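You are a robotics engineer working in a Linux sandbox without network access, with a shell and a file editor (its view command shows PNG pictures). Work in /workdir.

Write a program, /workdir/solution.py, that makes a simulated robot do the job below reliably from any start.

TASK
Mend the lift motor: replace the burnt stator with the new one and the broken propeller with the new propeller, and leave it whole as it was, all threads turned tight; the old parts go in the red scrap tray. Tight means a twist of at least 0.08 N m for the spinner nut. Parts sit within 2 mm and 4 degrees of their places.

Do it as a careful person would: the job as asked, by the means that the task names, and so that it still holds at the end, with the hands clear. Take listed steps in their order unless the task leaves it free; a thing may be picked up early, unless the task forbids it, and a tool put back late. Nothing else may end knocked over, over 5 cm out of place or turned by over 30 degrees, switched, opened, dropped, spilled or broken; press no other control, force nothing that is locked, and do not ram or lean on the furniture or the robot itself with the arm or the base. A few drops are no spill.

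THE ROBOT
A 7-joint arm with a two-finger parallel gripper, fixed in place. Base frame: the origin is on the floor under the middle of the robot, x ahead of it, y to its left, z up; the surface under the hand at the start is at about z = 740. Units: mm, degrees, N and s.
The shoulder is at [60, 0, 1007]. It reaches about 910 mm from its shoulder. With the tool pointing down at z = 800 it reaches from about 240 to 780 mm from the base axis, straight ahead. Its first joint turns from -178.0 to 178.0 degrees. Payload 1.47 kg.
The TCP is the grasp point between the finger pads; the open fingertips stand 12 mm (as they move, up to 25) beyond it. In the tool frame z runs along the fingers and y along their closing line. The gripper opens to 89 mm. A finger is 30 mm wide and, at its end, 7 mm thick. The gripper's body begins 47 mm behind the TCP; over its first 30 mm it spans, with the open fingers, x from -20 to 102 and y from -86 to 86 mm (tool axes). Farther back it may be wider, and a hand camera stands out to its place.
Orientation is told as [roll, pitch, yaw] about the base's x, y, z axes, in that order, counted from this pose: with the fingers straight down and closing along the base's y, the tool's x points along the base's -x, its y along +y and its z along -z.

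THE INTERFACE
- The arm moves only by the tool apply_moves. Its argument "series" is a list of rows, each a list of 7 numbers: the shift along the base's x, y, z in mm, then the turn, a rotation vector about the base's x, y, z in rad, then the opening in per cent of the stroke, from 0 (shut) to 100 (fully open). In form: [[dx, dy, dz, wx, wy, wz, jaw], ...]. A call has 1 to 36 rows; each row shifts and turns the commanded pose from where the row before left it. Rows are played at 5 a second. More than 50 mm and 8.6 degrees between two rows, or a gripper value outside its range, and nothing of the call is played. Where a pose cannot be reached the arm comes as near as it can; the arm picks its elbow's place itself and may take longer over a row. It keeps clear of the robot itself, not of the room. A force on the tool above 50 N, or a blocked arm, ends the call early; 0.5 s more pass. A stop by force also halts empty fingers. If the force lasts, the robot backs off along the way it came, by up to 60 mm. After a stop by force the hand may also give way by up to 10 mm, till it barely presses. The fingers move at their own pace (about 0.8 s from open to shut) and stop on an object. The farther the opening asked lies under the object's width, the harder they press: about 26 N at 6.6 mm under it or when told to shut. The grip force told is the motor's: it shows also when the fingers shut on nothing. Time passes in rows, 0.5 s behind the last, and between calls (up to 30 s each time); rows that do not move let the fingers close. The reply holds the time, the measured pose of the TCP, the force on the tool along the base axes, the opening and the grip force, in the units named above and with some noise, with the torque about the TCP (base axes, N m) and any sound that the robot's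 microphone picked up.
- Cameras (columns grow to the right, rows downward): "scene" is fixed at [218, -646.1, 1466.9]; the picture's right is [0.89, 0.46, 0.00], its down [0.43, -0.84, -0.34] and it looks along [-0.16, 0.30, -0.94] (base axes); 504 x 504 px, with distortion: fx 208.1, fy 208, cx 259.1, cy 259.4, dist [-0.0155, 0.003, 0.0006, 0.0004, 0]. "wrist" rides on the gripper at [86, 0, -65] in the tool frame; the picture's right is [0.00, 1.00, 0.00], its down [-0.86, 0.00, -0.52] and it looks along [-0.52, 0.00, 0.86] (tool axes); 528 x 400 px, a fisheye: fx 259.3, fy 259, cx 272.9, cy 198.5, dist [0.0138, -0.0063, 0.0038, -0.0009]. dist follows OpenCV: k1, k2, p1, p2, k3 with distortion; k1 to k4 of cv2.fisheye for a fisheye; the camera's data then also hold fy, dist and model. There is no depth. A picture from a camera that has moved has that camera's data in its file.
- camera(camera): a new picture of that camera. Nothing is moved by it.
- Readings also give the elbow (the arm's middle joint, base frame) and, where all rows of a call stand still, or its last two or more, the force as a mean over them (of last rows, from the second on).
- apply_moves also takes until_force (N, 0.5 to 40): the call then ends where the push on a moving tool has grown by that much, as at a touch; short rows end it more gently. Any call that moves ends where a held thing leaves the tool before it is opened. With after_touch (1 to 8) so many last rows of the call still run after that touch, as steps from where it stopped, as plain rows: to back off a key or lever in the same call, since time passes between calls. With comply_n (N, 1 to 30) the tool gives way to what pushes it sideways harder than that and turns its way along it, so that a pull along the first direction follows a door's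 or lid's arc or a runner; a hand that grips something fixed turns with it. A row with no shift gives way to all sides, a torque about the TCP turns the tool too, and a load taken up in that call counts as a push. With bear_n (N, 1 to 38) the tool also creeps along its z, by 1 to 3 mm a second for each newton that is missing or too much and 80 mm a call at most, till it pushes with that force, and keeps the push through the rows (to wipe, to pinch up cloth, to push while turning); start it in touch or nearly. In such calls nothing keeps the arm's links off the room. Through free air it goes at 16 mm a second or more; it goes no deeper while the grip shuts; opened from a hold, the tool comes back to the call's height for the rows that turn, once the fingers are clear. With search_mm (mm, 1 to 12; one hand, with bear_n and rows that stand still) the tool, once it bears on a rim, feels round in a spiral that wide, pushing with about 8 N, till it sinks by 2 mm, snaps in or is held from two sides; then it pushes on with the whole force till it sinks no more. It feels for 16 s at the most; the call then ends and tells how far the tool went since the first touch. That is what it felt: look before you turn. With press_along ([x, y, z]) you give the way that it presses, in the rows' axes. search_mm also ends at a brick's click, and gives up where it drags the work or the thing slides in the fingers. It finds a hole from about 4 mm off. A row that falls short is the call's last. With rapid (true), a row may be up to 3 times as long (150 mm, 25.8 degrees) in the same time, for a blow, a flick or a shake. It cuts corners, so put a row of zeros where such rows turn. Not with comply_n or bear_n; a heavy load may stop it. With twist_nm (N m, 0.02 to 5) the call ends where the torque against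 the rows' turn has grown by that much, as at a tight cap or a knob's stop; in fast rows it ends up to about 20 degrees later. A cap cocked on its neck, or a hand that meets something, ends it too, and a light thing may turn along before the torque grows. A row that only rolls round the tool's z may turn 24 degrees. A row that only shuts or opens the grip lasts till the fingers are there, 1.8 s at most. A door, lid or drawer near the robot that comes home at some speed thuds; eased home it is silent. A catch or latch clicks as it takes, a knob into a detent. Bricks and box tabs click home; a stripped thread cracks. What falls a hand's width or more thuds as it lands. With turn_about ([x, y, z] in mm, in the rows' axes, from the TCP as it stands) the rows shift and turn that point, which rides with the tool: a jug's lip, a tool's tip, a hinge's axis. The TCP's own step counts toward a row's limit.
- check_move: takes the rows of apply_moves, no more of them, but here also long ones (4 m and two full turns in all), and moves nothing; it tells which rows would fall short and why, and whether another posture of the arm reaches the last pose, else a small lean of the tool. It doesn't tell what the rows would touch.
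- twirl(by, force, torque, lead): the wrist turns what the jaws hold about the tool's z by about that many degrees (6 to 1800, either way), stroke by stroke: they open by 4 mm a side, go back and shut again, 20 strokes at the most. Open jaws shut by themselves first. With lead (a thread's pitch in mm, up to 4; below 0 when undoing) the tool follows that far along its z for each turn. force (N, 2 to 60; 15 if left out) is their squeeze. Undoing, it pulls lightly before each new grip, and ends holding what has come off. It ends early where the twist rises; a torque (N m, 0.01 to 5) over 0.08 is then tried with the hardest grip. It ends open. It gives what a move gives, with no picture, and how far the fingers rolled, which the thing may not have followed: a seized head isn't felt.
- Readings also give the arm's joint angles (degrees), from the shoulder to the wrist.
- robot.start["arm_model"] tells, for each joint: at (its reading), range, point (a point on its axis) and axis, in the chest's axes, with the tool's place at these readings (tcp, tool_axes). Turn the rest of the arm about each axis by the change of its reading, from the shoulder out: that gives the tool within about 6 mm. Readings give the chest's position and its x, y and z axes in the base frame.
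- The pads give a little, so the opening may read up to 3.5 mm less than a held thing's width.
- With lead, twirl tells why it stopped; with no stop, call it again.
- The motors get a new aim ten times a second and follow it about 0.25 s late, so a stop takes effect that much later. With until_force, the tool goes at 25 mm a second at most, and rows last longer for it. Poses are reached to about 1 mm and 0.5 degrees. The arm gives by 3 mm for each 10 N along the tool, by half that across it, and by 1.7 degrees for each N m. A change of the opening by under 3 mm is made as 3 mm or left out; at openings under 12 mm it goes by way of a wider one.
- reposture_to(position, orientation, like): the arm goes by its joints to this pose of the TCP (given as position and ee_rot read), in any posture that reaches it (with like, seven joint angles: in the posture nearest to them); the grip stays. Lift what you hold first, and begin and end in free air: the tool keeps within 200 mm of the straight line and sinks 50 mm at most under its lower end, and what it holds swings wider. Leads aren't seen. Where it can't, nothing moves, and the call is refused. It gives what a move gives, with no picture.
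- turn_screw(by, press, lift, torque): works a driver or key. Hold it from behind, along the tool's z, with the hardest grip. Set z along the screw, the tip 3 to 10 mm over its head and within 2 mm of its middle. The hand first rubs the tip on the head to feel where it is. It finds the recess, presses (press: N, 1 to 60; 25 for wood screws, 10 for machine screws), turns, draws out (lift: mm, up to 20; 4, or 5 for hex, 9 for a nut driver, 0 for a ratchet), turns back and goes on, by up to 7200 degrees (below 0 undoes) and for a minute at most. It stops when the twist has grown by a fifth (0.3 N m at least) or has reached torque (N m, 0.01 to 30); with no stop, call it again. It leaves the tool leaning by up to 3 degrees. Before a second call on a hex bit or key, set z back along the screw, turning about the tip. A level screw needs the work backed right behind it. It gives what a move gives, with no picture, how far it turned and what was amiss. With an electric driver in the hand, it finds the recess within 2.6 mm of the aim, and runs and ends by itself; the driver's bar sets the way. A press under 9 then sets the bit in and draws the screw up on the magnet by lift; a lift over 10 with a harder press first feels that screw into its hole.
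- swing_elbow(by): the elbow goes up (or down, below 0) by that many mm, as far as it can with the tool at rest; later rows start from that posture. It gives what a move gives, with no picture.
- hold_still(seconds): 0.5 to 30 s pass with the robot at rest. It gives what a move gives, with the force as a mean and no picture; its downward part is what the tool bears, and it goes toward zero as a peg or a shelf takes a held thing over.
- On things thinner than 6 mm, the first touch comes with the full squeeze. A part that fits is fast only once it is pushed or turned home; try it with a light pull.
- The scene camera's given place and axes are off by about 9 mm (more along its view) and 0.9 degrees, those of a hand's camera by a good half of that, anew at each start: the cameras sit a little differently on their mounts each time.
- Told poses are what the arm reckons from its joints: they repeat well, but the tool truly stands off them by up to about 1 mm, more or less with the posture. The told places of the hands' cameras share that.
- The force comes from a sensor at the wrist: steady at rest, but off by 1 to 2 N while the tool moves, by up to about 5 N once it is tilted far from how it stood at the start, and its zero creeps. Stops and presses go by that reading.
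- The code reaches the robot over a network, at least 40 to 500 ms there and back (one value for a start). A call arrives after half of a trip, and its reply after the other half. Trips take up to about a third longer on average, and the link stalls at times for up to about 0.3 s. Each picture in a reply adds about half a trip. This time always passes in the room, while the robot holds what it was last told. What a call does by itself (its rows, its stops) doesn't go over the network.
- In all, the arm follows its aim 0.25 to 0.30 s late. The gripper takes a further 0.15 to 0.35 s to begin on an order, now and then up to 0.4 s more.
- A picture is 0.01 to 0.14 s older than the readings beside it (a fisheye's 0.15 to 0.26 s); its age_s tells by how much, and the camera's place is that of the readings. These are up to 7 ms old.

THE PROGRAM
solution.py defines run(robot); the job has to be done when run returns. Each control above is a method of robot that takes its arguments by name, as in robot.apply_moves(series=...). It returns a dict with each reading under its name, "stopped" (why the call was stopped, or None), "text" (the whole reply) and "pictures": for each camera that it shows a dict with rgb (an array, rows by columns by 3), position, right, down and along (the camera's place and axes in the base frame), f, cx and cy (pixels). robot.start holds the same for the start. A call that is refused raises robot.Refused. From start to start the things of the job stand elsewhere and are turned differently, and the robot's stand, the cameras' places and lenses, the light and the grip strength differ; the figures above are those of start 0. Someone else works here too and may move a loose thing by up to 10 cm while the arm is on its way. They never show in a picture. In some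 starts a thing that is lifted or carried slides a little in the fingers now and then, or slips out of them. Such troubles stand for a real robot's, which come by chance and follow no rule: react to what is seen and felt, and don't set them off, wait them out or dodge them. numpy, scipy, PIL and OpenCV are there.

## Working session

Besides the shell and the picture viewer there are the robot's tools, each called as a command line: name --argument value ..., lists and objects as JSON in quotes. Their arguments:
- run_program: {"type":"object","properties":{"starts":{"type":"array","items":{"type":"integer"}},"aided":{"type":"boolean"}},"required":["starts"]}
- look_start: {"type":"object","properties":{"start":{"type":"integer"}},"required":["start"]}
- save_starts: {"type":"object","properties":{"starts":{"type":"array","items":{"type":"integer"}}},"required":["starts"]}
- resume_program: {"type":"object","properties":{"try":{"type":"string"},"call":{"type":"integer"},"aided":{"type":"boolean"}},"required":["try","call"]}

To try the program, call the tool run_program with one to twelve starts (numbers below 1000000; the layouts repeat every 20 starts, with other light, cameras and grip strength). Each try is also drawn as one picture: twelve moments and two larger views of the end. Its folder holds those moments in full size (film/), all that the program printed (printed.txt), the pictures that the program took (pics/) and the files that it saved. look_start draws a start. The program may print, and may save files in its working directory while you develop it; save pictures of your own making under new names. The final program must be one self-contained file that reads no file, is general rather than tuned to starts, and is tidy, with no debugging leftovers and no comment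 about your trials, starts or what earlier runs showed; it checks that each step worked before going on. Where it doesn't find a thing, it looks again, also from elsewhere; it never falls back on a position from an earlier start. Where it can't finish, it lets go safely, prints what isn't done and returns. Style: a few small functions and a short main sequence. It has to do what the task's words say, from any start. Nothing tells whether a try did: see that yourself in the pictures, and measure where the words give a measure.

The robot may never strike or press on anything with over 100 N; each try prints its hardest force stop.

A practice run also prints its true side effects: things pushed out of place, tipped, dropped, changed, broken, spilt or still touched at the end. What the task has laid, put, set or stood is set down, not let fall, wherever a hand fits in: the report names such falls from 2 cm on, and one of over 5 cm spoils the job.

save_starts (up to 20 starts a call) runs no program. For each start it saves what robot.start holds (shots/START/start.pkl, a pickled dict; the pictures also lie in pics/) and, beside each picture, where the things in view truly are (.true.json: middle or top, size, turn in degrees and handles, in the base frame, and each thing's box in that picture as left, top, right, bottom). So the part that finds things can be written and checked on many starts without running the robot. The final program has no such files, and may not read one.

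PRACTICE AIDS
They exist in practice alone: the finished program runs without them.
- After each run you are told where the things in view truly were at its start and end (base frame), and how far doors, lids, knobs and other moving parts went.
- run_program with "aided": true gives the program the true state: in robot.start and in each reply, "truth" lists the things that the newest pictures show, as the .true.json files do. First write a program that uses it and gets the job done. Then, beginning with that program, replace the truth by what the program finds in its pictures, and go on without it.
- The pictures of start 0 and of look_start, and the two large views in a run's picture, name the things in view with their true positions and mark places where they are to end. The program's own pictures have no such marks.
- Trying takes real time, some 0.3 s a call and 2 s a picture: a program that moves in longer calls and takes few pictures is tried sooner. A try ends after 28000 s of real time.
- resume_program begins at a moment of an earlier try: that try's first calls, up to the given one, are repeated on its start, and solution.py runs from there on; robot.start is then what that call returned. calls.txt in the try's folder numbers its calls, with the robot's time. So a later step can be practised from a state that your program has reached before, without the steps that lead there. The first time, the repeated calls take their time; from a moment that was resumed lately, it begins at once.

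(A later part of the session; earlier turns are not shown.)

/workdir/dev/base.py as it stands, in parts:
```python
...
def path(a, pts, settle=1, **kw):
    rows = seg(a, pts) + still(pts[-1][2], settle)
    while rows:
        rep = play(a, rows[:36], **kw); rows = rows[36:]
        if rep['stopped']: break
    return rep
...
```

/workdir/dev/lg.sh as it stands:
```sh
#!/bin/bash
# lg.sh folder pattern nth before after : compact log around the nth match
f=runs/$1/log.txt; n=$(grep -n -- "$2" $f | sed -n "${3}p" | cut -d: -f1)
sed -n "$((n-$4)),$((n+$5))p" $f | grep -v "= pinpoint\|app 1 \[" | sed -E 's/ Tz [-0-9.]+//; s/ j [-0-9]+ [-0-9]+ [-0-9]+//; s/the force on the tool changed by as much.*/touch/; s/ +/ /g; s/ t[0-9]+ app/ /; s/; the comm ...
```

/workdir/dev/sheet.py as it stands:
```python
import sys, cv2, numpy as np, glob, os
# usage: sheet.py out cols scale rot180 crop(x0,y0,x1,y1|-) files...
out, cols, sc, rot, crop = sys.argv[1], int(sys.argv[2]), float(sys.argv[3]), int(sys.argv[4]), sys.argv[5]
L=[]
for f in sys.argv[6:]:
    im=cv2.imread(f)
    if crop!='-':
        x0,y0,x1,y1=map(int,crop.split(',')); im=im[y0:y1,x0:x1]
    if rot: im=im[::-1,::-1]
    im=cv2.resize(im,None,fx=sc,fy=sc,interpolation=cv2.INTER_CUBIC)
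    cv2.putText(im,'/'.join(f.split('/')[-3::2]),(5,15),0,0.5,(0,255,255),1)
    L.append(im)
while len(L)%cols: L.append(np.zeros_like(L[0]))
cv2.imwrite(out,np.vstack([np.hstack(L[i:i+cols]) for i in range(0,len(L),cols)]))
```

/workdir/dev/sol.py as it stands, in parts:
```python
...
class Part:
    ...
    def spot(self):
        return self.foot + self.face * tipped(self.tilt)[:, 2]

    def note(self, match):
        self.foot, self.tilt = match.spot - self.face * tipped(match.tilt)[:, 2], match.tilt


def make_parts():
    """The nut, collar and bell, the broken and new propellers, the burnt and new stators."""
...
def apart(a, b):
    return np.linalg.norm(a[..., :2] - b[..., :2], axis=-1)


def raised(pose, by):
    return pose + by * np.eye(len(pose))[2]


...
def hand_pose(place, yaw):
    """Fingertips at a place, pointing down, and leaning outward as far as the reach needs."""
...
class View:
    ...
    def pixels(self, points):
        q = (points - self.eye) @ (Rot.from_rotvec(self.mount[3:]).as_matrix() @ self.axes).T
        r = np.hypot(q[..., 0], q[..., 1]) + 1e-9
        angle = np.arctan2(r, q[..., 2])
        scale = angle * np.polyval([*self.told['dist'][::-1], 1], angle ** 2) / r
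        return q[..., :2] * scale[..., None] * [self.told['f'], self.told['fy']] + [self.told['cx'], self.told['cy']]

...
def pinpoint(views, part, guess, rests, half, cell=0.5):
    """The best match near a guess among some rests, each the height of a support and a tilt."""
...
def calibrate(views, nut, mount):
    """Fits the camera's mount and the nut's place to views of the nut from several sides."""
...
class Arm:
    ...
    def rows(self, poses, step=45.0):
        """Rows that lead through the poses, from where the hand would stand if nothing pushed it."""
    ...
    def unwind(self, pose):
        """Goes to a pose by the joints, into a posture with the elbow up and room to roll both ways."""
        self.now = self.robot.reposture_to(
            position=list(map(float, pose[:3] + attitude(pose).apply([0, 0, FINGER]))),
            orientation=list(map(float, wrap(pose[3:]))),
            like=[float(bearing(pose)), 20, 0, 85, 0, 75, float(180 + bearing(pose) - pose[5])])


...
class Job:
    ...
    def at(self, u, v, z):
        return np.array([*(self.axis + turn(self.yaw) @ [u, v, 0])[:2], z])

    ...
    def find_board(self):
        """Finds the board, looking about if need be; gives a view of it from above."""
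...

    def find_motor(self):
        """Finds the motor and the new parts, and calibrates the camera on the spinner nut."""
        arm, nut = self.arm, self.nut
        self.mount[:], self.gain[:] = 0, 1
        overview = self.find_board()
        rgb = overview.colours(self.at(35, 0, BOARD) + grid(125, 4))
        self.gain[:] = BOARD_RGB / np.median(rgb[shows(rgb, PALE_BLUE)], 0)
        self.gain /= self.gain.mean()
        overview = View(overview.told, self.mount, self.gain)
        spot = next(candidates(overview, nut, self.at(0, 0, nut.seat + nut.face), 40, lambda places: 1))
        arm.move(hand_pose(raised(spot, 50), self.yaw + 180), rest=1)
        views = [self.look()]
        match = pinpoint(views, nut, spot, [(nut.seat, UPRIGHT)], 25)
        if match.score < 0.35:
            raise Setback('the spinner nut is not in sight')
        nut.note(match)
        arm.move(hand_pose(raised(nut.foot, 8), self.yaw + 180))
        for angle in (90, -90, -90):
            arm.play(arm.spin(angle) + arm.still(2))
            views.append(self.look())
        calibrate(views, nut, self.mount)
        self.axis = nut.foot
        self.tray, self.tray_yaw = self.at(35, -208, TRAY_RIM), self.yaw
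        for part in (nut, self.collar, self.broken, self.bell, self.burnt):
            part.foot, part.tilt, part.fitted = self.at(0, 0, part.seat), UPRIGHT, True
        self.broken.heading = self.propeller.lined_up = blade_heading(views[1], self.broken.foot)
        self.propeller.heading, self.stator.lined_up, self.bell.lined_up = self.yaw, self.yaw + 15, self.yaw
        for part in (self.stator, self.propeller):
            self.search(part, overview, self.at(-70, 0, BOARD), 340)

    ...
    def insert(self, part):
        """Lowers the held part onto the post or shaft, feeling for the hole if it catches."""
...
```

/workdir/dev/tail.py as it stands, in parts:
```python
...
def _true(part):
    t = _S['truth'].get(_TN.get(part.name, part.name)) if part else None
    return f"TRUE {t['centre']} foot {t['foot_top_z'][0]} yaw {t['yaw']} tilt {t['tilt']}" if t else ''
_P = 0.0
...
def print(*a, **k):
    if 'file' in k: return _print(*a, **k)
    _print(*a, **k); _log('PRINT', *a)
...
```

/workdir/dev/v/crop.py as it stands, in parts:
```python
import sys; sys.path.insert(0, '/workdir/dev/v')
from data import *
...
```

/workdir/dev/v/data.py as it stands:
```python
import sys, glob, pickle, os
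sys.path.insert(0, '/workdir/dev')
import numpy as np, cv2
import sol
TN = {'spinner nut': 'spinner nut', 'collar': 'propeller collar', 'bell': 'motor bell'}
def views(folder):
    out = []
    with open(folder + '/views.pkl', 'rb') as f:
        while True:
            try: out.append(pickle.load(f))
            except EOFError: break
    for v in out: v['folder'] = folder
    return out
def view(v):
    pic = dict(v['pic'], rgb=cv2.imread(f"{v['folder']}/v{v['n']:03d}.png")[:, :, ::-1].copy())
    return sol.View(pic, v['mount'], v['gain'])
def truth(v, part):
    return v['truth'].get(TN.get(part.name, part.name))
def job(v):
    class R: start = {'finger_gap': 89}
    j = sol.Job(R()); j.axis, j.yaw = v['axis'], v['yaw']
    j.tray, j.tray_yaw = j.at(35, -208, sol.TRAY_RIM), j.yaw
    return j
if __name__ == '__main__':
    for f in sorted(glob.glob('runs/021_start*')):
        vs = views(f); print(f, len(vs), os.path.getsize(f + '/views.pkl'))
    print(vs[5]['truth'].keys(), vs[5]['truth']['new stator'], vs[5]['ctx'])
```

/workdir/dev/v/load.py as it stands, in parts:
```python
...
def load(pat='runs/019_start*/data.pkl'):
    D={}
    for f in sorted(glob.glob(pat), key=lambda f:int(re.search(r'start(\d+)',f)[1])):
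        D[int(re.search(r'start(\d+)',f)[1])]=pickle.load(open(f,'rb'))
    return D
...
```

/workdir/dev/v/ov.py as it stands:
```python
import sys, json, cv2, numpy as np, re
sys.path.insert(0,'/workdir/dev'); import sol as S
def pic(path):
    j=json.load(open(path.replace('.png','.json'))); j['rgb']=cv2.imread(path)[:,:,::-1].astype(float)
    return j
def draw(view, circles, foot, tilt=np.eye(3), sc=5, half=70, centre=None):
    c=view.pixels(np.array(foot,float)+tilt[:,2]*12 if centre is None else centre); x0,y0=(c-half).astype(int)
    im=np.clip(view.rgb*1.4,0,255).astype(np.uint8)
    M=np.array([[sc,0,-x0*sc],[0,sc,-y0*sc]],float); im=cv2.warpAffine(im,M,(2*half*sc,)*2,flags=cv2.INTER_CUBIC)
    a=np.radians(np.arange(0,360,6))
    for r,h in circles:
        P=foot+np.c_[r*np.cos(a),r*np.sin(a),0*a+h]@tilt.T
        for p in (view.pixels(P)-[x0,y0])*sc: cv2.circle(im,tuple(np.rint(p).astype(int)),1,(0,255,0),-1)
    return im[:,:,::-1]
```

```bash
cd /workdir && awk '/^> fit new stator/{c++} c>=1' runs/022_start9/log.txt | grep "= settle\|= locate\|PRINT\|= pinpoint.*off" | grep -v "0.[3].* on" | head -32 | sed -E 's/ +/ /g' | cut -c1-170; dev/lg.sh 022_start9 "INJECT new prop" 1 0 42 | grep -v "search\|camera"
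```

```text
 = pinpoint new stator 0.65 [ 570.4 -431.7 769.2] on 749 tilt [-14.8 -14.8] off 3.3
 = settle new stator 0.57 [ 572.7 -430.6 765.3] on 749 tilt [-2.8 -6.4]
 = pinpoint new stator 0.59 [ 572.2 -430.2 765.3] on 749 tilt [-2.8 -6.4] off 0.7
 = locate new stator [ 572.9 -428.6 751.4] mid [ 572.5 -429.4 758.4] tilt [-2.8 -6.4] head -4.4 TRUE [573.0, -430.0, 756.0] foot 749.0 yaw 70.0 tilt 0
 = pinpoint new stator 0.56 [ 432.5 -181.2 754. ] on 740 tilt [0. 0.] off 3.4
 = settle new stator 0.57 [ 432.8 -183. 756. ] on 740 tilt [6. 0.]
 = pinpoint new stator 0.57 [ 432.4 -182.5 756. ] on 740 tilt [6. 0.] off 0.6
 = locate new stator [ 431. -182.5 742.1] mid [ 431.7 -182.5 749.1] tilt [6. 0.] head 5.4 TRUE [432.0, -184.0, 747.0] foot 740.0 yaw -130.0 tilt 0
 = pinpoint new stator 0.57 [ 433.2 -181.1 754. ] on 740 tilt [0. 0.] off 3.0
 = settle new stator 0.59 [ 433.4 -182.9 756. ] on 740 tilt [6. 0.]
 = pinpoint new stator 0.59 [ 433. -182.5 756. ] on 740 tilt [6. 0.] off 0.5
 = locate new stator [ 431.6 -182.5 742.1] mid [ 432.3 -182.5 749.1] tilt [6. 0.] head -8.5 TRUE [432.0, -184.0, 747.0] foot 740.0 yaw -83.0 tilt 0
 = pinpoint new stator 0.58 [ 433. -181.5 754. ] on 740 tilt [0. 0.] off 3.3
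 = settle new stator 0.58 [ 432.6 -183.4 755. ] on 740 tilt [3. 0.]
 = pinpoint new stator 0.56 [ 432.5 -183.3 755. ] on 740 tilt [3. 0.] off 0.2
 = locate new stator [ 431.7 -183.3 741. ] mid [ 432.1 -183.3 748. ] tilt [3. 0.] head 8.8 TRUE [432.0, -184.0, 747.0] foot 740.0 yaw -36.0 tilt 0
PRINT Setback: the new stator does not stand upright
 = pinpoint new stator 0.57 [ 431.2 -181.1 754. ] on 740 tilt [0. 0.] off 2.9
 = settle new stator 0.57 [ 431.2 -183.4 756. ] on 740 tilt [6. 0.]
 = pinpoint new stator 0.57 [ 431. -183. 756.] on 740 tilt [6. 0.] off 0.5
 = locate new stator [ 429.5 -183. 742.1] mid [ 430.2 -183. 749.1] tilt [6. 0.] head -6.1 TRUE [431.0, -184.0, 747.0] foot 740.0 yaw 9.0 tilt 0
 = pinpoint new stator 0.58 [ 433.1 -181.2 754. ] on 740 tilt [0. 0.] off 3.0
 = settle new stator 0.48 [ 430.5 -183.6 754. ] on 740 tilt [0. 0.]
 = pinpoint new stator 0.49 [ 430.4 -183.5 754. ] on 740 tilt [0. 0.] off 0.1
 = locate new stator [ 430.4 -183.5 740. ] mid [ 430.4 -183.5 747. ] tilt [0. 0.] head 10.7 TRUE [432.0, -184.0, 747.0] foot 740.0 yaw 56.0 tilt 0
PRINT Setback: the new stator is not where it should be
 = settle new stator 0.49 [ 431.8 -182. 754. ] on 740 tilt [0. 0.]
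 = pinpoint new stator 0.47 [ 431.9 -182. 754. ] on 740 tilt [0. 0.] off 0.1
 = locate new stator [ 431.9 -182. 740. ] mid [ 431.9 -182. 747. ] tilt [0. 0.] head 10.9 TRUE [432.0, -183.0, 747.0] foot 740.0 yaw 56.0 tilt 0
PRINT Setback: the new stator is not where it should be
 = pinpoint new stator 0.60 [ 431.5 -182. 754. ] on 740 tilt [0. 0.] off 3.2
 = settle new stator 0.48 [ 429.6 -184. 754. ] on 740 tilt [0. 0.]
INJECT new propeller 10 of 18
 353  16 [ 461.1 -384.6 876.4] [ -0.1 -0.2 -141. ] F [-0.2 -0.1 0.1] gap 0.0 injection: the held thing left the tool
PRINT Setback: stopped by injection: the held thing left the tool
> recover
 354  2 [ 461.1 -384.6 876.4] [ -0.1 -0.2 -141. ] F [-0.2 -0.1 0.1] gap 0.0 
 355  4 [ 461.2 -384.4 916.1] [ 0. -0.2 -140.9] F [-0.2 -0.2 -0.1] gap 10.0 
> fit new propeller
> locate new propeller
 356  14 [ 461. -384.7 915. ] [ 0. 0.1 135.3] F [-0. -0.1 -0.1] gap 60.0 
 358  13 [ 490.5 -348.2 816.9] [ -0.2 0.1 -154.5] F [-0.2 -0.2 0.3] gap 60.0 
 360  13 [ 493.3 -347.9 875. ] [ -0.1 -0.1 135.5] F [-0.1 -0.1 0.1] gap 60.0 
 = settle new propeller 0.52 [ 490.2 -347.5 772.5] on 760 tilt [ 8.5 -8.5]
 = locate new propeller [ 489.6 -347. 761.8] mid [ 490.4 -347.8 767.2] tilt [ 8.5 -8.5] head 354.0 TRUE [489.0, -347.0, 766.0] foot 743.0 yaw 176.0 tilt 161
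> grasp new propeller
 362  7 [ 489.3 -346.9 825.3] [ 0.4 0. 174.1] F [ 0.1 -0.1 0. ] gap 36.0 
 363  8 until=4 [ 490.2 -346.9 792.9] [ -0.1 0.1 174.1] F [0.1 0.2 1. ] gap 36.0 row 8: touch
PRINT Setback: the new propeller is not in the fingers
> recover
 366  2 [ 491. -346.6 797.1] [ -0.1 0.2 174.1] F [-0.1 2.3 6.5] gap 0.0 
 367  4 [ 490.7 -345.7 835.8] [ -0.2 0.2 174.1] F [-0.3 0. 0. ] gap 10.0 
> fit new propeller
> locate new propeller
 368  5 [ 490.6 -349.4 914.9] [ -0.2 -0.1 174.1] F [-0.6 0.1 0.4] gap 59.7 
 370  12 [ 611.8 -292.9 818. ] [ 0.2 -0.1 103.7] F [-0.3 -0.1 0. ] gap 59.7 
 372  12 [ 612.1 -292.5 818.2] [ 0. 0. 174.1] F [-0.2 -0.2 0.2] gap 59.7 
 = settle new propeller 0.48 [ 609.5 -291.2 762. ] on 749 tilt [ 8.5 -8.5]
 = locate new propeller [ 608.3 -289.7 751.3] mid [ 609.1 -290.5 756.7] tilt [ 8.5 -8.5] head 220.5 TRUE [489.0, -354.0, 766.0] foot 743.0 yaw 167.0 tilt 164
> grasp new propeller
 374  8 [ 608.4 -290.5 810.2] [ -0.3 0.1 -139.4] F [-0.1 0. 0. ] gap 35.5 
```

```bash
cd /workdir && awk '$1==374,$1==400' runs/022_start9/log.txt | grep -v "= pinpoint" | sed -E 's/ Tz [-0-9.]+//; s/the force on the tool changed by as much.*/touch/; s/ +/ /g' | cut -c1-150 | head -34; python3 dev/sheet.py /tmp/a.png 3 1.0 0 - runs/022_start9/v357.png runs/022_start9/v361.png runs/022_start9/v373.png
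```

```text
 374 t770 app 8 [ 608.4 -290.5 810.2] [ -0.3 0.1 -139.4] F [-0.1 0. 0. ] gap 35.5 j 119 53 -97 
 375 t772 app 7 until=4 [ 607.7 -289.5 778.3] [ 0.2 0.2 -139.4] F [ 0. -0.1 0.2] gap 35.5 j 121 56 -98 
 376 t772 app 1 [ 608.7 -290.2 778.3] [ 0.2 0.2 -139.4] F [-0.3 -0.2 0.3] gap 35.5 j 121 56 -98 
 377 t774 app 1 [ 609.2 -290.5 778.4] [ 0.4 -0.2 -139.4] F [ 0.6 -0.9 0.3] gap 24.0 j 121 56 -97 
 378 t776 app 7 [ 607.1 -290.2 806.3] [ -0.1 -0.1 -139.7] F [ -3.7 0.3 -13.7] gap 24.0 j 119 54 -97 
> lay
 379 t781 app 21 [ 338.5 -280.2 810.9] [ 0.7 1.8 -134.5] F [ 4. 5.9 -3.8] gap 24.0 j 94 50 -128 
 380 t782 app 16 until=3 [ 338.4 -280.9 813.4] [ 0.6 1.9 -134.9] F [-2.5 1.1 -5.3] gap 24.0 j 94 50 -127 row 3: touch
PRINT Setback: the new propeller found no rest
> recover
 381 t783 app 2 [ 338.2 -280.8 812.5] [ 0.4 1.7 -134.8] F [-0.4 0. -4.8] gap 24.0 j 94 50 -127 
 382 t784 app 5 [ 337.7 -278.3 818.9] [ -0.1 1.8 -134.7] F [ 1. 2.3 -14.5] gap 24.0 j 92 48 -127 
> lay
 383 t786 app 3 [ 335.3 -282.5 807.9] [ -0.2 1.3 -134.6] F [ 3.2 6.3 -2.6] gap 24.0 j 95 49 -128 
 384 t788 app 15 until=3 [ 335.2 -282.3 799.5] [ -0.1 1.4 -135. ] F [-1.3 2.2 -4.6] gap 24.0 j 98 51 -128 row 6: touch
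PRINT Setback: the new propeller found no rest
> recover
 385 t788 app 2 [ 335.2 -282. 799. ] [ -0.2 1.3 -135. ] F [ 0. 0.2 -4.4] gap 24.0 j 98 51 -128 
 386 t790 app 5 [ 334.9 -283. 808.1] [ 0.1 1.3 -135.1] F [-1.3 -2.8 -5.7] gap 24.0 j 95 50 -128 
> lay
 387 t791 app 3 [ 333.9 -282.5 806.6] [ -0.2 1.3 -134.9] F [ 3.2 -1.9 -3.8] gap 24.0 j 95 50 -128 
 388 t793 app 15 until=3 [ 333.2 -281.6 797.6] [ -0.7 1.3 -134.8] F [ 2.4 -0.3 -4.7] gap 24.0 j 98 50 -128 row 5: touch
PRINT Setback: the new propeller found no rest
> recover
 389 t794 app 2 [ 332.1 -281.7 798.1] [ -0.5 1.2 -134.7] F [ 2.7 -0.4 -4.4] gap 24.0 j 98 50 -128 
 390 t796 app 5 [ 331.5 -282.2 808.1] [ 0. 1.1 -135. ] F [-0.2 -0.3 -6.1] gap 23.6 j 94 49 -127 
> lay
 391 t797 app 3 [ 331.9 -282.3 806.4] [ -0.3 0.9 -135. ] F [ 0. 0.3 -4.4] gap 23.6 j 95 49 -127 
 392 t798 app 15 until=3 [ 332.1 -281.7 797.4] [ -0.6 1.1 -134.8] F [ 0.1 0.4 -4.8] gap 24.0 j 98 50 -128 row 5: touch
PRINT Setback: the new propeller found no rest
> fit new propeller
> lay
 393 t800 app 3 [ 331.2 -282.8 807.6] [ 0.3 1.5 -134.9] F [-1.8 2.9 2.8] gap 6.0 j 95 49 -128 
PRINT Setback: the new propeller is not in the fingers
```

View /tmp/a.png

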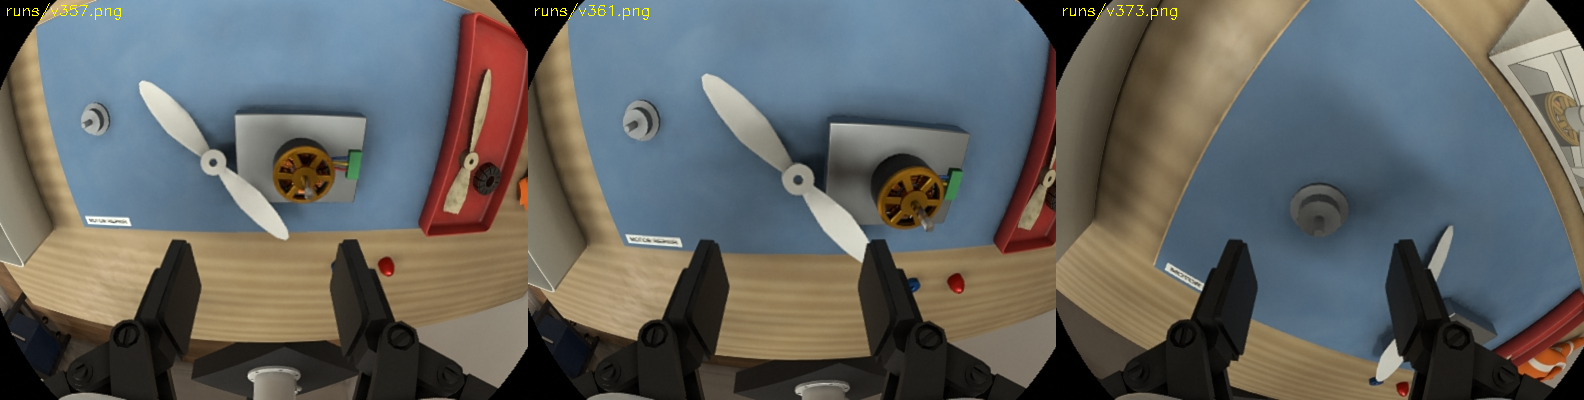

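```bash
cd /workdir && grep -B3 "PRINT Setback: the new stator is not where" runs/022_start9/log.txt | grep -v "PRINT\|--\|app" | cut -c1-130 | head -6; grep -h -B1 "= present new stator" runs/02[12]_start*/log.txt | grep pinpoint | awk '{printf "%s/%s ", $5, $NF}'; echo; cat > /tmp/t.py <<'EOF'
import sys; sys.path.insert(0, '/workdir/dev/v')
from data import *
import ov
L = []
for f, k in (('022_start9', 7), ('022_start9', 8), ('022_start9', 19), ('022_start5', 2), ('022_start5', 6), ('021_start0', 2)):
    vs = [v for v in views('runs/' + f) if v['part'] == 'new stator' and 'new stator' in v['truth'] and 'find_motor' not in v['ctx']]
    v = vs[k]; t = v['truth']['new stator']; V = view(v)
    foot = np.array(t['centre']) - [0, 0, 7]
    im = ov.draw(V, [(19.8, 2), (19.8, 12.7), (18, 13), (9.6, 14), (7.2, 14)], foot, sc=4, half=52).copy()
    cv2.putText(im, f"{f} {v['n']} {v['ctx'][-1]}", (2, 14), 0, 0.5, (0, 255, 255), 1); L.append(im)
cv2.imwrite('/tmp/a.png', np.vstack([np.hstack(L[:3]), np.hstack(L[3:])]))
EOF
python3 /tmp/t.py
```

```text
  215 camera TRUE [437.0, -400.0, 819.0] foot 811.0 yaw 45.0 tilt 0
  = pinpoint new stator 0.31 [ 432.7 -402.2  826.1] on 812 tilt [0. 0.] off 4.5
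  235 camera TRUE [435.0, -400.0, 819.0] foot 812.0 yaw 45.0 tilt 0
  = pinpoint new stator 0.33 [ 429.9 -402.6  825.9] on 812 tilt [0. 0.] off 6.2
  255 camera TRUE [436.0, -400.0, 820.0] foot 813.0 yaw 45.0 tilt 0
  = pinpoint new stator 0.29 [ 431.5 -402.3  827.6] on 814 tilt [0. 0.] off 5.4
0.56/0.6 0.59/0.8 0.59/0.6 0.60/0.5 0.62/0.7 0.60/0.7 0.55/1.1 0.55/0.4 0.57/0.8 0.57/0.2 0.56/0.4 0.33/1.3 
```

View /tmp/a.png

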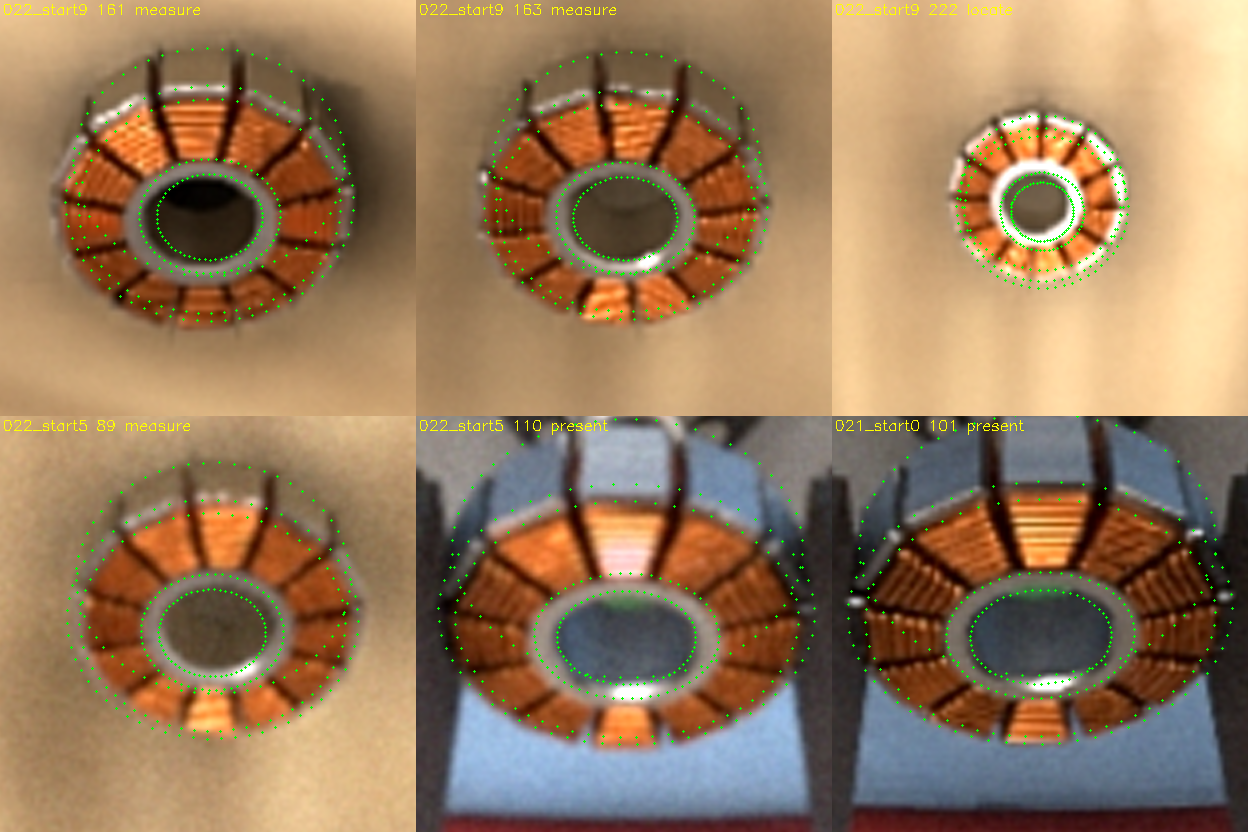

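```bash
cd /workdir && grep -h "= find_motor" runs/022_start*/log.txt | sed -E 's/ +/ /g' | cut -c1-140; dev/lg.sh 022_start9 "the new stator is not where" 1 9 0; cat > /tmp/t.py <<'EOF'
import sys; sys.path.insert(0, '/workdir/dev/v')
from data import *
import ov
L = []
for f, n in (('022_start9', 215), ('022_start9', 235), ('022_start9', 255)):
    v = [v for v in views('runs/' + f) if v['n'] == n][0]
    t = v['truth']['new stator']; V = view(v)
    foot = np.array(t['centre']) - [0, 0, 7]
    im = ov.draw(V, [(19.8, 2), (19.8, 12.7), (18, 13), (9.6, 14), (7.2, 14)], foot, sc=3, half=75).copy()
    L.append(im)
cv2.imwrite('/tmp/a.png', np.hstack(L))
EOF
python3 /tmp/t.py
```

```text
 = find_motor [ 471.7 -366.1 820. ] -45.0 mount [-1.8 1.7 13.5] [ 0.4 -0.1 -0. ] gain [ 99. 100.3 100.7] blade 53.5
 = find_motor [ 401.7 -577.1 820. ] -45.0 mount [4. 2.3 3.8] [ 0.2 -0.4 -0.1] gain [ 93.4 99.8 106.8] blade 53.5
 = find_motor [592. -24.4 820. ] 0.0 mount [ 1.6 3.9 -0.6] [ 0.1 -0.1 -0. ] gain [100.8 99.4 99.8] blade 98.0
 = find_motor [ 436.7 -542.6 820. ] -45.0 mount [5.8 1.9 2.5] [ 0.2 -0.4 -0.1] gain [110.2 97.4 92.4] blade 53.0
 = find_motor [ 471.6 -507.6 820. ] -45.0 mount [1.3 4.3 4.8] [ 0.2 -0.2 -0.1] gain [ 97.7 99.7 102.6] blade 53.5
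 = find_motor [ 436.3 -401.1 820. ] -46.0 mount [ 1.8 -2.5 1.8] [-0. -0.3 -0.1] gain [ 93.2 100.3 106.5] blade 53.5
 = find_motor [ 399.5 -436.9 820. ] -46.0 mount [-3.2 -0.8 -7.2] [-0.3 0.2 0. ] gain [ 97.9 101.9 100.2] blade 53.0
 = find_motor [ 436. -400.5 820. ] -45.0 mount [3. 1.1 2.5] [ 0.2 -0.4 -0.2] gain [102.3 98.1 99.6] blade 53.0
> grasp new stator
 210  3 [ 430.5 -184.3 805.2] [ -0.1 0. -135. ] F [-0.4 -0.6 0.1] gap 53.6 
 211  8 until=4 [ 430.6 -183.2 767.2] [ -0.1 0. -135. ] F [-0.1 0. 0. ] gap 53.6 
 213  8 [ 430.3 -182.8 807.5] [ -0.1 0. -135. ] F [ 0.1 -0.1 -0.6] gap 39.3 
> insert new stator
 214  17 [ 436.9 -399.8 839.3] [ 0.1 0. -145.7] F [-0.3 -0.2 -0.9] gap 39.3 
 215 camera TRUE [437.0, -400.0, 819.0] foot 811.0 yaw 45.0 tilt 0
PRINT Setback: the new stator is not where it should be
```

View /tmp/a.png

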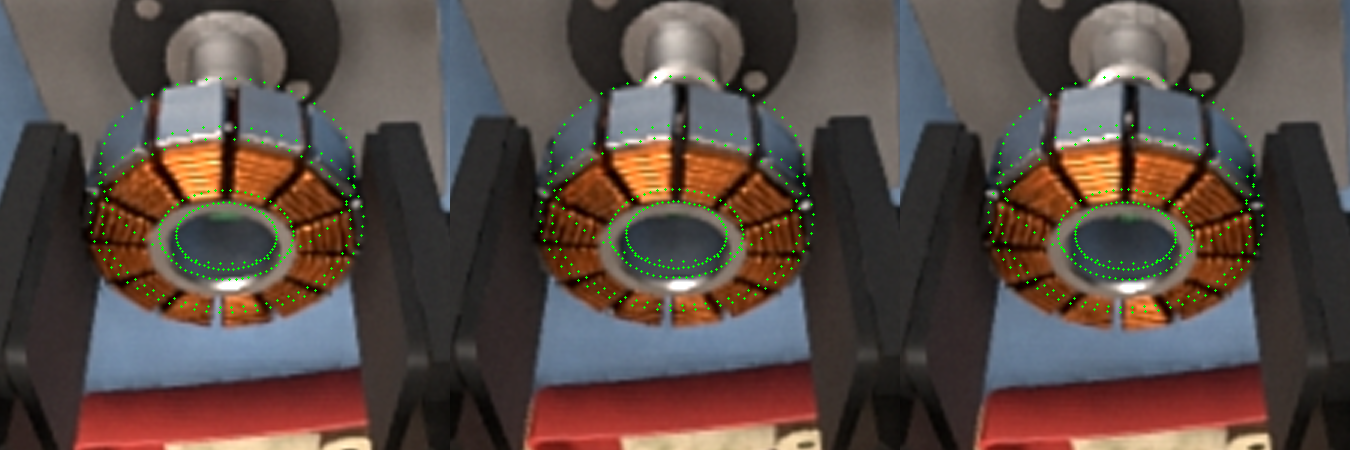

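```bash
cd /workdir && cat > dev/v/cal.py <<'EOF'
import sys; sys.path.insert(0, '/workdir/dev/v')
from data import *
from scipy.optimize import least_squares
np.set_printoptions(precision=1, suppress=True, linewidth=200)
def bundle(f):
    vs = views(f); parts = sol.make_parts(); obs = []
    gain = vs[6]['gain']; mount = vs[6]['mount'].copy()
    for v in vs[:60]:
        v['gain'] = gain; v['mount'] = mount; V = view(v)
        for p in (parts[0], parts[1], parts[4], parts[6]):
            t = truth(v, p)
            if not t or t['tilt'] or (p is parts[1] and sol.apart(np.array(t['centre']), vs[6]['axis']) < 5): continue
            c = np.array(t['centre']); sup = t['foot_top_z'][0]
            if sup not in (740, 749, 761, 820): continue
            px = V.pixels(c)
            if not (20 < px[1] < 230 or abs(px[0] - 272) < 30 and 20 < px[1] < 300) or np.hypot(px[0] - 272, px[1] - 198) > 200 or np.linalg.norm(V.eye - c) > 380: continue
            m = sol.pinpoint([V], p, c, [(sup, sol.UPRIGHT)], 9, 0.5)
            if m.score > 0.5: obs.append((V, (p.name, *c), m.spot[2], V.pixels(m.spot), v['n'], m.score))
    keys = sorted({o[1] for o in obs})
    def res(x):
        mount[:] = x[:6]; r = []
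        for V, k, z, px, *_ in obs:
            i = keys.index(k); r += list((V.pixels(np.array([*x[6 + 2 * i:8 + 2 * i], z])) - px) / 0.6)
        return np.r_[r, (x[6:] - np.ravel([k[1:3] for k in keys])) / 0.8, x[:3] / 8, x[3:6] / 0.015]
    m0 = mount.copy()
    s = least_squares(res, np.r_[mount, np.ravel([k[1:3] for k in keys])], x_scale='jac', loss='soft_l1')
    r = res(s.x)[:2 * len(obs)].reshape(-1, 2) * 0.6
    print(f[5:], len(obs), 'online', m0[:3], np.degrees(m0[3:]), 'bundle', s.x[:3], np.degrees(s.x[3:6]), 'rms', r.std().round(2), 'first nut res', *[r[i] for i, o in enumerate(obs) if o[1][0] == 'spinner nut' and o[4] < 10])
    return s.x[:6]
if __name__ == '__main__':
    out = {f: bundle(f) for f in sorted(glob.glob(sys.argv[1]))}
    pickle.dump(out, open('/tmp/mounts.pkl', 'wb'))
EOF
timeout 560 python3 dev/v/cal.py 'runs/02[12]_start*'
```

```text
021_start0 29 online [-3.2  3.8  7.8] [ 0.4  0.  -0. ] bundle [-3.5  3.3  7.6] [ 0.6 -0.1 -0.2] rms 0.24 first nut res [-0.3 -0.3] [-0.3  0.2] [-0.2 -0.2]
021_start11 28 online [ 1.8 -1.8  2.9] [0.  0.1 0.1] bundle [ 1.8 -1.5  2.1] [-0.1  0.1  0.1] rms 0.45 first nut res [-2.3 -1.7] [-0.1  0.2] [-0.1  0.1]
021_start14 7 online [ 1.8  3.7 -0.5] [ 0.1 -0.1 -0. ] bundle [ 1.1  3.2 -2.5] [ 0.3 -0.3  0.4] rms 0.23 first nut res [ 0.2 -0.5] [0.1 0.3] [ 0.  -0.3]
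021_start15 31 online [-0.1 -1.2  0.3] [-0.   0.1  0. ] bundle [-0.4 -1.6 -0.4] [ 0.1 -0.1 -0.2] rms 0.21 first nut res [-0.2  0. ] [-0.4  0. ] [0.3 0.2]
021_start19 38 online [5.9 0.8 9. ] [ 0.3 -0.3 -0.1] bundle [ 5.7 -0.1  7.6] [ 0.7 -0.4  0.1] rms 0.28 first nut res [-0.6 -1.6] [0.2 0.4] [ 0.3 -0.1]
021_start2 30 online [0.7 2.6 5.3] [0.3 0.3 0.2] bundle [0.2 1.2 4.1] [0.8 0.2 0.9] rms 0.34 first nut res [1.  1.9] [-0.1  0.1] [ 0.  -0.1]
021_start3 31 online [ 5.4 -3.   2. ] [0.  0.1 0.2] bundle [ 5.  -3.   0.8] [-0.1 -0.   0.6] rms 0.25 first nut res [-0.  -0.5] [0.1 0.1] [-0.1  0. ]
021_start4 33 online [-6.4  1.2  1.2] [ 0.1  0.1 -0.1] bundle [-6.4  1.5 -0. ] [-0.   0.2  0.2] rms 0.37 first nut res [-0.7 -0.3] [0.2 0.3] [-0.3 -0.2]
022_start1 62 online [-1.8  1.7 13.5] [ 0.4 -0.1 -0. ] bundle [-1.7  2.3 13.3] [ 0.  -0.1 -0.4] rms 0.43 first nut res [0.2 1.7] [-0.1  0.9] [ 0.1 -0.4]
022_start10 55 online [4.  2.3 3.8] [ 0.2 -0.4 -0.1] bundle [4.  1.4 2.8] [ 0.6 -0.5 -0.4] rms 0.33 first nut res [-0.1  0.9] [ 0.2 -0.1] [-0.   0.1]
022_start14 47 online [ 1.6  3.9 -0.6] [ 0.1 -0.1 -0. ] bundle [ 1.3  2.9 -2.1] [ 0.4 -0.2  0.5] rms 0.21 first nut res [-0.1  0.8] [0.3 0. ] [-0.2 -0.2]
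022_start19 52 online [5.8 1.9 2.5] [ 0.2 -0.4 -0.1] bundle [5.1 1.8 8.5] [ 0.2 -0.6  0.3] rms 0.22 first nut res [-0.  -0.3] [-0.   0.1] [-0.1 -0.1]
022_start5 44 online [1.3 4.3 4.8] [ 0.2 -0.2 -0.1] bundle [1.8 4.2 4.5] [ 0.3 -0.  -0.3] rms 0.44 first nut res [-1.  -2.1] [ 0.5 -0.2] [-0.2 -0.5]
022_start6 11 online [ 1.8 -2.5  1.8] [-0.  -0.3 -0.1] bundle [ 1.6 -3.5  0.2] [ 0.2 -0.4 -0.3] rms 0.39 first nut res [0.1 1.3] [0.  0.3] [0.4 0.1]
022_start7 69 online [-3.2 -0.8 -7.2] [-0.3  0.2  0. ] bundle [-2.9 -1.9 -9.6] [0.1 0.4 0.4] rms 0.4 first nut res [-0.2  1.1] [0.4 0. ] [0.4 0.1]
022_start9 49 online [3.  1.1 2.5] [ 0.2 -0.4 -0.2] bundle [2.3 0.9 8.3] [ 0.5 -0.8 -0. ] rms 0.5 first nut res [0.3 0.9] [-0.1 -0.2] [0.2 0. ]
```

```bash
cd /workdir && cat > /tmp/t.py <<'EOF'
import sys; sys.path.insert(0, '/workdir/dev/v')
from data import *
import ov
np.set_printoptions(precision=1, suppress=True, linewidth=200)
M = pickle.load(open('/tmp/mounts.pkl', 'rb')); L = []
for f in ('runs/022_start19', 'runs/022_start9', 'runs/021_start19'):
    vs = views(f); mount = np.zeros(6)
    cal = [v for v in vs if 'find_motor' in v['ctx']]
    print(f, [v['n'] for v in cal])
    for v in cal: v['gain'] = vs[6]['gain']; v['mount'] = mount
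    nut = sol.make_parts()[0]; V = [view(v) for v in cal[1:]]
    nut.note(sol.pinpoint(V[:1], nut, vs[6]['axis'], [(820, sol.UPRIGHT)], 25))
    orig = sol.pinpoint
    def spy(*a, **k):
        m = orig(*a, **k); print(f'{m.score:.2f}', a[0][0].pixels(m.spot), end=' '); return m
    sol.pinpoint = spy; sol.calibrate(V, nut, mount); sol.pinpoint = orig
    print('\n', mount[:3], np.degrees(mount[3:]))
    for w in V[:2]: L.append(ov.draw(w, nut.pieces[0][1][:2] + nut.pieces[0][1][3:5], nut.foot, sc=3, half=50).copy())
    mount[:] = M[f]
    print('bundle pixels', [w.pixels(sol.raised(nut.foot, 11)) for w in V])
cv2.imwrite('/tmp/a.png', np.hstack(L))
EOF
python3 /tmp/t.py
```

```text
runs/022_start19 [3, 5, 8, 10, 12]
0.75 [273.6 205.3] 0.44 [252.6 268.3] 0.51 [273.  253.5] 0.64 [265.5 249.3] 0.71 [273.7 205.3] 0.44 [251.  268.2] 0.51 [273.  253.6] 0.46 [265.2 246.3] 0.70 [273.7 205.3] 0.43 [251.1 268. ] 0.43 [274.3 260.7] 0.44 [265.4 246.2] 
 [5.8 1.9 2.6] [ 0.2 -0.4 -0.1]
bundle pixels [array([274.1, 205.6]), array([250.8, 271. ]), array([274.1, 264.9]), array([265.3, 248.1])]
runs/022_start9 [3, 5, 8, 10, 12]
0.74 [274.7 207.4] 0.47 [260.4 266.5] 0.49 [274.9 253.8] 0.57 [269.5 254.1] 0.70 [274.6 207.4] 0.45 [260.  265.9] 0.45 [274.5 254.1] 0.47 [268.8 251.6] 0.68 [274.6 207.4] 0.43 [260.4 265.5] 0.45 [275.9 261.2] 0.44 [268.8 251.2] 
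 [3.  1.1 2.3] [ 0.2 -0.4 -0.2]
bundle pixels [array([274.6, 207.1]), array([260.2, 268.1]), array([275.2, 264.5]), array([268.5, 252.8])]
runs/021_start19 [3, 5, 8, 10, 12]
0.76 [272.3 206.7] 0.44 [253.1 267.5] 0.51 [272.2 253.3] 0.61 [264.9 250.8] 0.74 [272.4 206.5] 0.43 [251.6 267.5] 0.50 [271.9 253.5] 0.38 [264.1 248. ] 0.73 [272.3 206.4] 0.43 [251.9 267.2] 0.43 [273.7 260.4] 0.36 [264.4 247.9] Traceback (most recent call last):
  File "/tmp/t.py", line 16, in <module>
    sol.pinpoint = spy; sol.calibrate(V, nut, mount); sol.pinpoint = orig
                        ~~~~~~~~~~~~~^^^^^^^^^^^^^^^
  File "/workdir/dev/sol.py", line 375, in calibrate
    raise Setback('the views of the spinner nut do not agree')
sol.Setback: the views of the spinner nut do not agree
```

View /tmp/a.png

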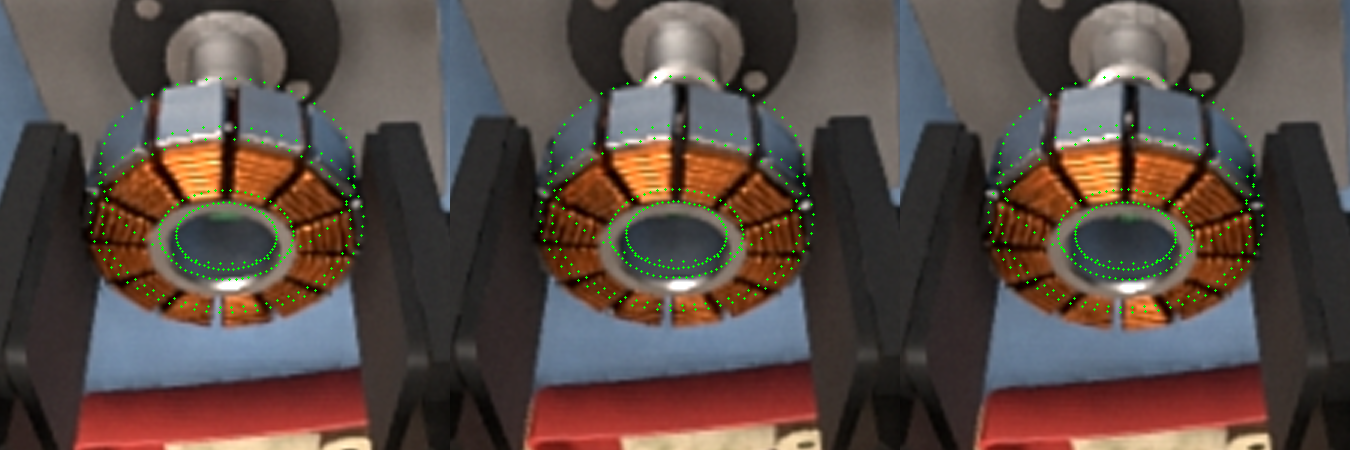

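```bash
cd /workdir && cat > /tmp/kin.py <<'EOF'

def run(robot):
    job = Job(robot); arm = job.arm
    job.find_board()
    first = True
    for u, v in ((-265, 0), (-265, 70), (-265, -70), (-200, 0)):
        line = f'{u},{v}:'
        for yaw in (270, 90, 240, 120):
            pose = hand_pose(job.at(u, v, 900), job.yaw + yaw)
            arm.unwind(pose)
            low = pose.copy(); low[2] = 785
            res = ''
            for pitch in (68, -25):
                p = low.copy(); p[4] = pitch; q = p.copy(); q[2] = 745
                r = robot.check_move(series=[[*map(float, row[:6]), 50.0] for row in arm.rows([low, p, q], 200)])
                if first: print({k: str(v)[:200] for k, v in r.items() if k != 'pictures'}); first = False
                res += 'X' if ('short' in r['text'] and 'no row' not in r['text'].lower()) or 'out of reach' in r['text'] else 'o'
                with open('k.txt', 'a') as f: f.write(f'{u} {v} {yaw} {pitch} {r["text"]}\n')
            line += f' {yaw}{res}'
        print(line)
EOF
cat dev/sol.py /tmp/kin.py > solution.py
```

```text
(no output)
```

run_program --starts '[1,4,7,2]'

```text
start 1: the program ran to its end; ended at 60 s after 51 calls; force stops 0; side effects: none; picture: runs/023_start1/film.png
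truly, at the start (base frame, mm): new stator middle [444.0, -176.0, 747.0], turned 34.0 degrees; new propeller middle [645.0, -256.0, 766.0], turned 135.0 degrees; propeller collar middle [472.0, -366.0, 816.0], turned -135.0 degrees; motor bell middle [472.0, -366.0, 802.0], turned -135.0 degrees; spinner nut middle [472.0, -366.0, 833.0], turned -135.0 degrees; burnt stator middle [472.0, -366.0, 785.0], turned -135.0 degrees; broken propeller middle [481.0, -354.0, 806.0], turned -127.0 degrees; lift scrap top [349.0, -537.0, 753.0], turned -135.0 degrees; motor test block middle [472.0, -366.0, 771.0], turned -135.0 degrees; blue project board middle [496.0, -390.0, 756.0], turned -135.0 degrees
truly, at the end (base frame, mm): new stator middle [444.0, -176.0, 747.0], turned 34.0 degrees; new propeller middle [645.0, -256.0, 766.0], turned 135.0 degrees; propeller collar middle [472.0, -366.0, 816.0], turned -135.0 degrees; motor bell middle [472.0, -366.0, 802.0], turned -135.0 degrees; spinner nut middle [472.0, -366.0, 833.0], turned -135.0 degrees; burnt stator middle [472.0, -366.0, 785.0], turned -135.0 degrees; broken propeller middle [481.0, -354.0, 806.0], turned -127.0 degrees; lift scrap top [349.0, -537.0, 753.0], turned -135.0 degrees; motor test block middle [472.0, -366.0, 771.0], turned -135.0 degrees; blue project board middle [496.0, -390.0, 756.0], turned -135.0 degrees; red scrap tray middle [349.0, -537.0, 761.0], turned -135.0 degrees
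{'stopped': 'None', 'text': 'every row is in reach', 'every row is in reach': ''}
-265,0: 270oo 90oo 240oo 120oo
-265,70: 270oo 90oo 240oo 120oo
-265,-70: 270oo 90oo 240oo 120oo
-200,0: 270oo 90oo 240oo 120oo

start 4: the program crashed; ended at 8 s after 7 calls; force stops 0; side effects: none; picture: runs/023_start4/film.png
truly, at the start (base frame, mm): new stator middle [702.0, 112.0, 756.0], turned -50.0 degrees; new propeller middle [637.0, 175.0, 766.0], turned -180.0 degrees; propeller collar middle [592.0, -25.0, 816.0], turned -90.0 degrees; motor bell middle [592.0, -25.0, 802.0], turned -90.0 degrees; spinner nut middle [592.0, -25.0, 833.0], turned -90.0 degrees; broken propeller middle [590.0, -10.0, 806.0], turned -82.0 degrees; lift scrap top [627.0, -233.0, 753.0], turned -90.0 degrees; landing pad middle [607.0, -463.0, 764.0], its own corners [[616.0, -469.0, 741.0], [533.0, -375.0, 750.0], [596.0, -412.0, 830.0], [711.0, -577.0, 741.0]], 19% lying open; red scrap tray middle [627.0, -233.0, 761.0], turned -90.0 degrees
truly, at the end (base frame, mm): new stator middle [702.0, 112.0, 756.0], turned -50.0 degrees; new propeller middle [637.0, 175.0, 766.0], turned -180.0 degrees; propeller collar middle [592.0, -25.0, 816.0], turned -90.0 degrees; motor bell middle [592.0, -25.0, 802.0], turned -90.0 degrees; spinner nut middle [592.0, -25.0, 833.0], turned -90.0 degrees; burnt stator middle [592.0, -25.0, 785.0], turned -90.0 degrees; broken propeller middle [590.0, -10.0, 806.0], turned -82.0 degrees; lift scrap top [627.0, -233.0, 753.0], turned -90.0 degrees; motor test block middle [592.0, -25.0, 771.0], turned -90.0 degrees; blue project board middle [627.0, -25.0, 756.0], turned -90.0 degrees; red scrap tray middle [627.0, -233.0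, 761.0], turned -90.0 degrees
{'stopped': 'None', 'text': 'every row is in reach', 'every row is in reach': ''}
Traceback (most recent call last):
  File "solution.py", line 964, in run
    arm.unwind(pose)
    ~~~~~~~~~~^^^^^^
  File "solution.py", line 444, in unwind
    self.now = self.robot.reposture_to(
               ~~~~~~~~~~~~~~~~~~~~~~~^
Refused: it found no way there; nothing moved

start 7: the program ran to its end; ended at 55 s after 51 calls; force stops 0; side effects: none; picture: runs/023_start7/film.png
truly, at the start (base frame, mm): new stator middle [646.0, -315.0, 756.0], turned -31.0 degrees; new propeller middle [574.0, -327.0, 766.0], turned 135.0 degrees; propeller collar middle [401.0, -436.0, 816.0], turned -135.0 degrees; motor bell middle [401.0, -436.0, 802.0], turned -135.0 degrees; spinner nut middle [401.0, -436.0, 833.0], turned -135.0 degrees; burnt stator middle [401.0, -436.0, 785.0], turned -135.0 degrees; broken propeller middle [410.0, -424.0, 806.0], turned -127.0 degrees; lift scrap top [279.0, -608.0, 753.0], turned -135.0 degrees; motor test block middle [401.0, -436.0, 771.0], turned -135.0 degrees; blue project board middle [426.0, -461.0, 756.0], turned -135.0 degrees; red scrap tray middle [279.0, -608.0, 761.0], turned -135.0 degrees
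truly, at the end (base frame, mm): new stator middle [646.0, -315.0, 756.0], turned -31.0 degrees; new propeller middle [574.0, -327.0, 766.0], turned 135.0 degrees; propeller collar middle [401.0, -436.0, 816.0], turned -135.0 degrees; motor bell middle [401.0, -436.0, 802.0], turned -135.0 degrees; spinner nut middle [401.0, -436.0, 833.0], turned -135.0 degrees; burnt stator middle [401.0, -436.0, 785.0], turned -135.0 degrees; broken propeller middle [410.0, -424.0, 806.0], turned -127.0 degrees; lift scrap top [279.0, -608.0, 753.0], turned -135.0 degrees; motor test block middle [401.0, -436.0, 771.0], turned -135.0 degrees; blue project board middle [426.0, -461.0, 756.0], turned -135.0 degrees; red scrap tray middle [279.0, -608.0, 761.0], turned -135.0 degrees
{'stopped': 'None', 'text': 'every row is in reach', 'every row is in reach': ''}
-265,0: 270oo 90oo 240oo 120oo
-265,70: 270oo 90oo 240oo 120oo
-265,-70: 270oo 90oo 240oo 120Xo
-200,0: 270oo 90oo 240oo 120oo

start 2: the program ran to its end; ended at 70 s after 51 calls; force stops 0; side effects: none; picture: runs/023_start2/film.png
truly, at the start (base frame, mm): new stator middle [415.0, -418.0, 753.0], turned -131.0 degrees; new propeller middle [609.0, -433.0, 766.0], turned 135.0 degrees; propeller collar middle [436.0, -542.0, 816.0], turned -135.0 degrees; motor bell middle [436.0, -542.0, 802.0], turned -135.0 degrees; spinner nut middle [436.0, -542.0, 833.0], turned -135.0 degrees; burnt stator middle [436.0, -542.0, 785.0], turned -135.0 degrees; broken propeller middle [445.0, -530.0, 806.0], turned -127.0 degrees; lift scrap top [314.0, -714.0, 753.0], turned -135.0 degrees
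truly, at the end (base frame, mm): new stator middle [415.0, -418.0, 753.0], turned -131.0 degrees; new propeller middle [609.0, -433.0, 766.0], turned 135.0 degrees; propeller collar middle [436.0, -542.0, 816.0], turned -135.0 degrees; motor bell middle [436.0, -542.0, 802.0], turned -135.0 degrees; spinner nut middle [436.0, -542.0, 833.0], turned -135.0 degrees; burnt stator middle [436.0, -542.0, 785.0], turned -135.0 degrees; broken propeller middle [445.0, -530.0, 806.0], turned -127.0 degrees; lift scrap top [314.0, -714.0, 753.0], turned -135.0 degrees; motor test block middle [436.0, -542.0, 771.0], turned -135.0 degrees; blue project board middle [461.0, -567.0, 756.0], turned -135.0 degrees; red scrap tray middle [314.0, -714.0, 761.0], turned -135.0 degrees
{'stopped': 'None', 'text': 'every row is in reach', 'every row is in reach': ''}
-265,0: 270oo 90oo 240oo 120oo
-265,70: 270oo 90oo 240oo 120oo
-265,-70: 270oo 90oo 240oo 120oo
-200,0: 270oo 90oo 240oo 120oo
```

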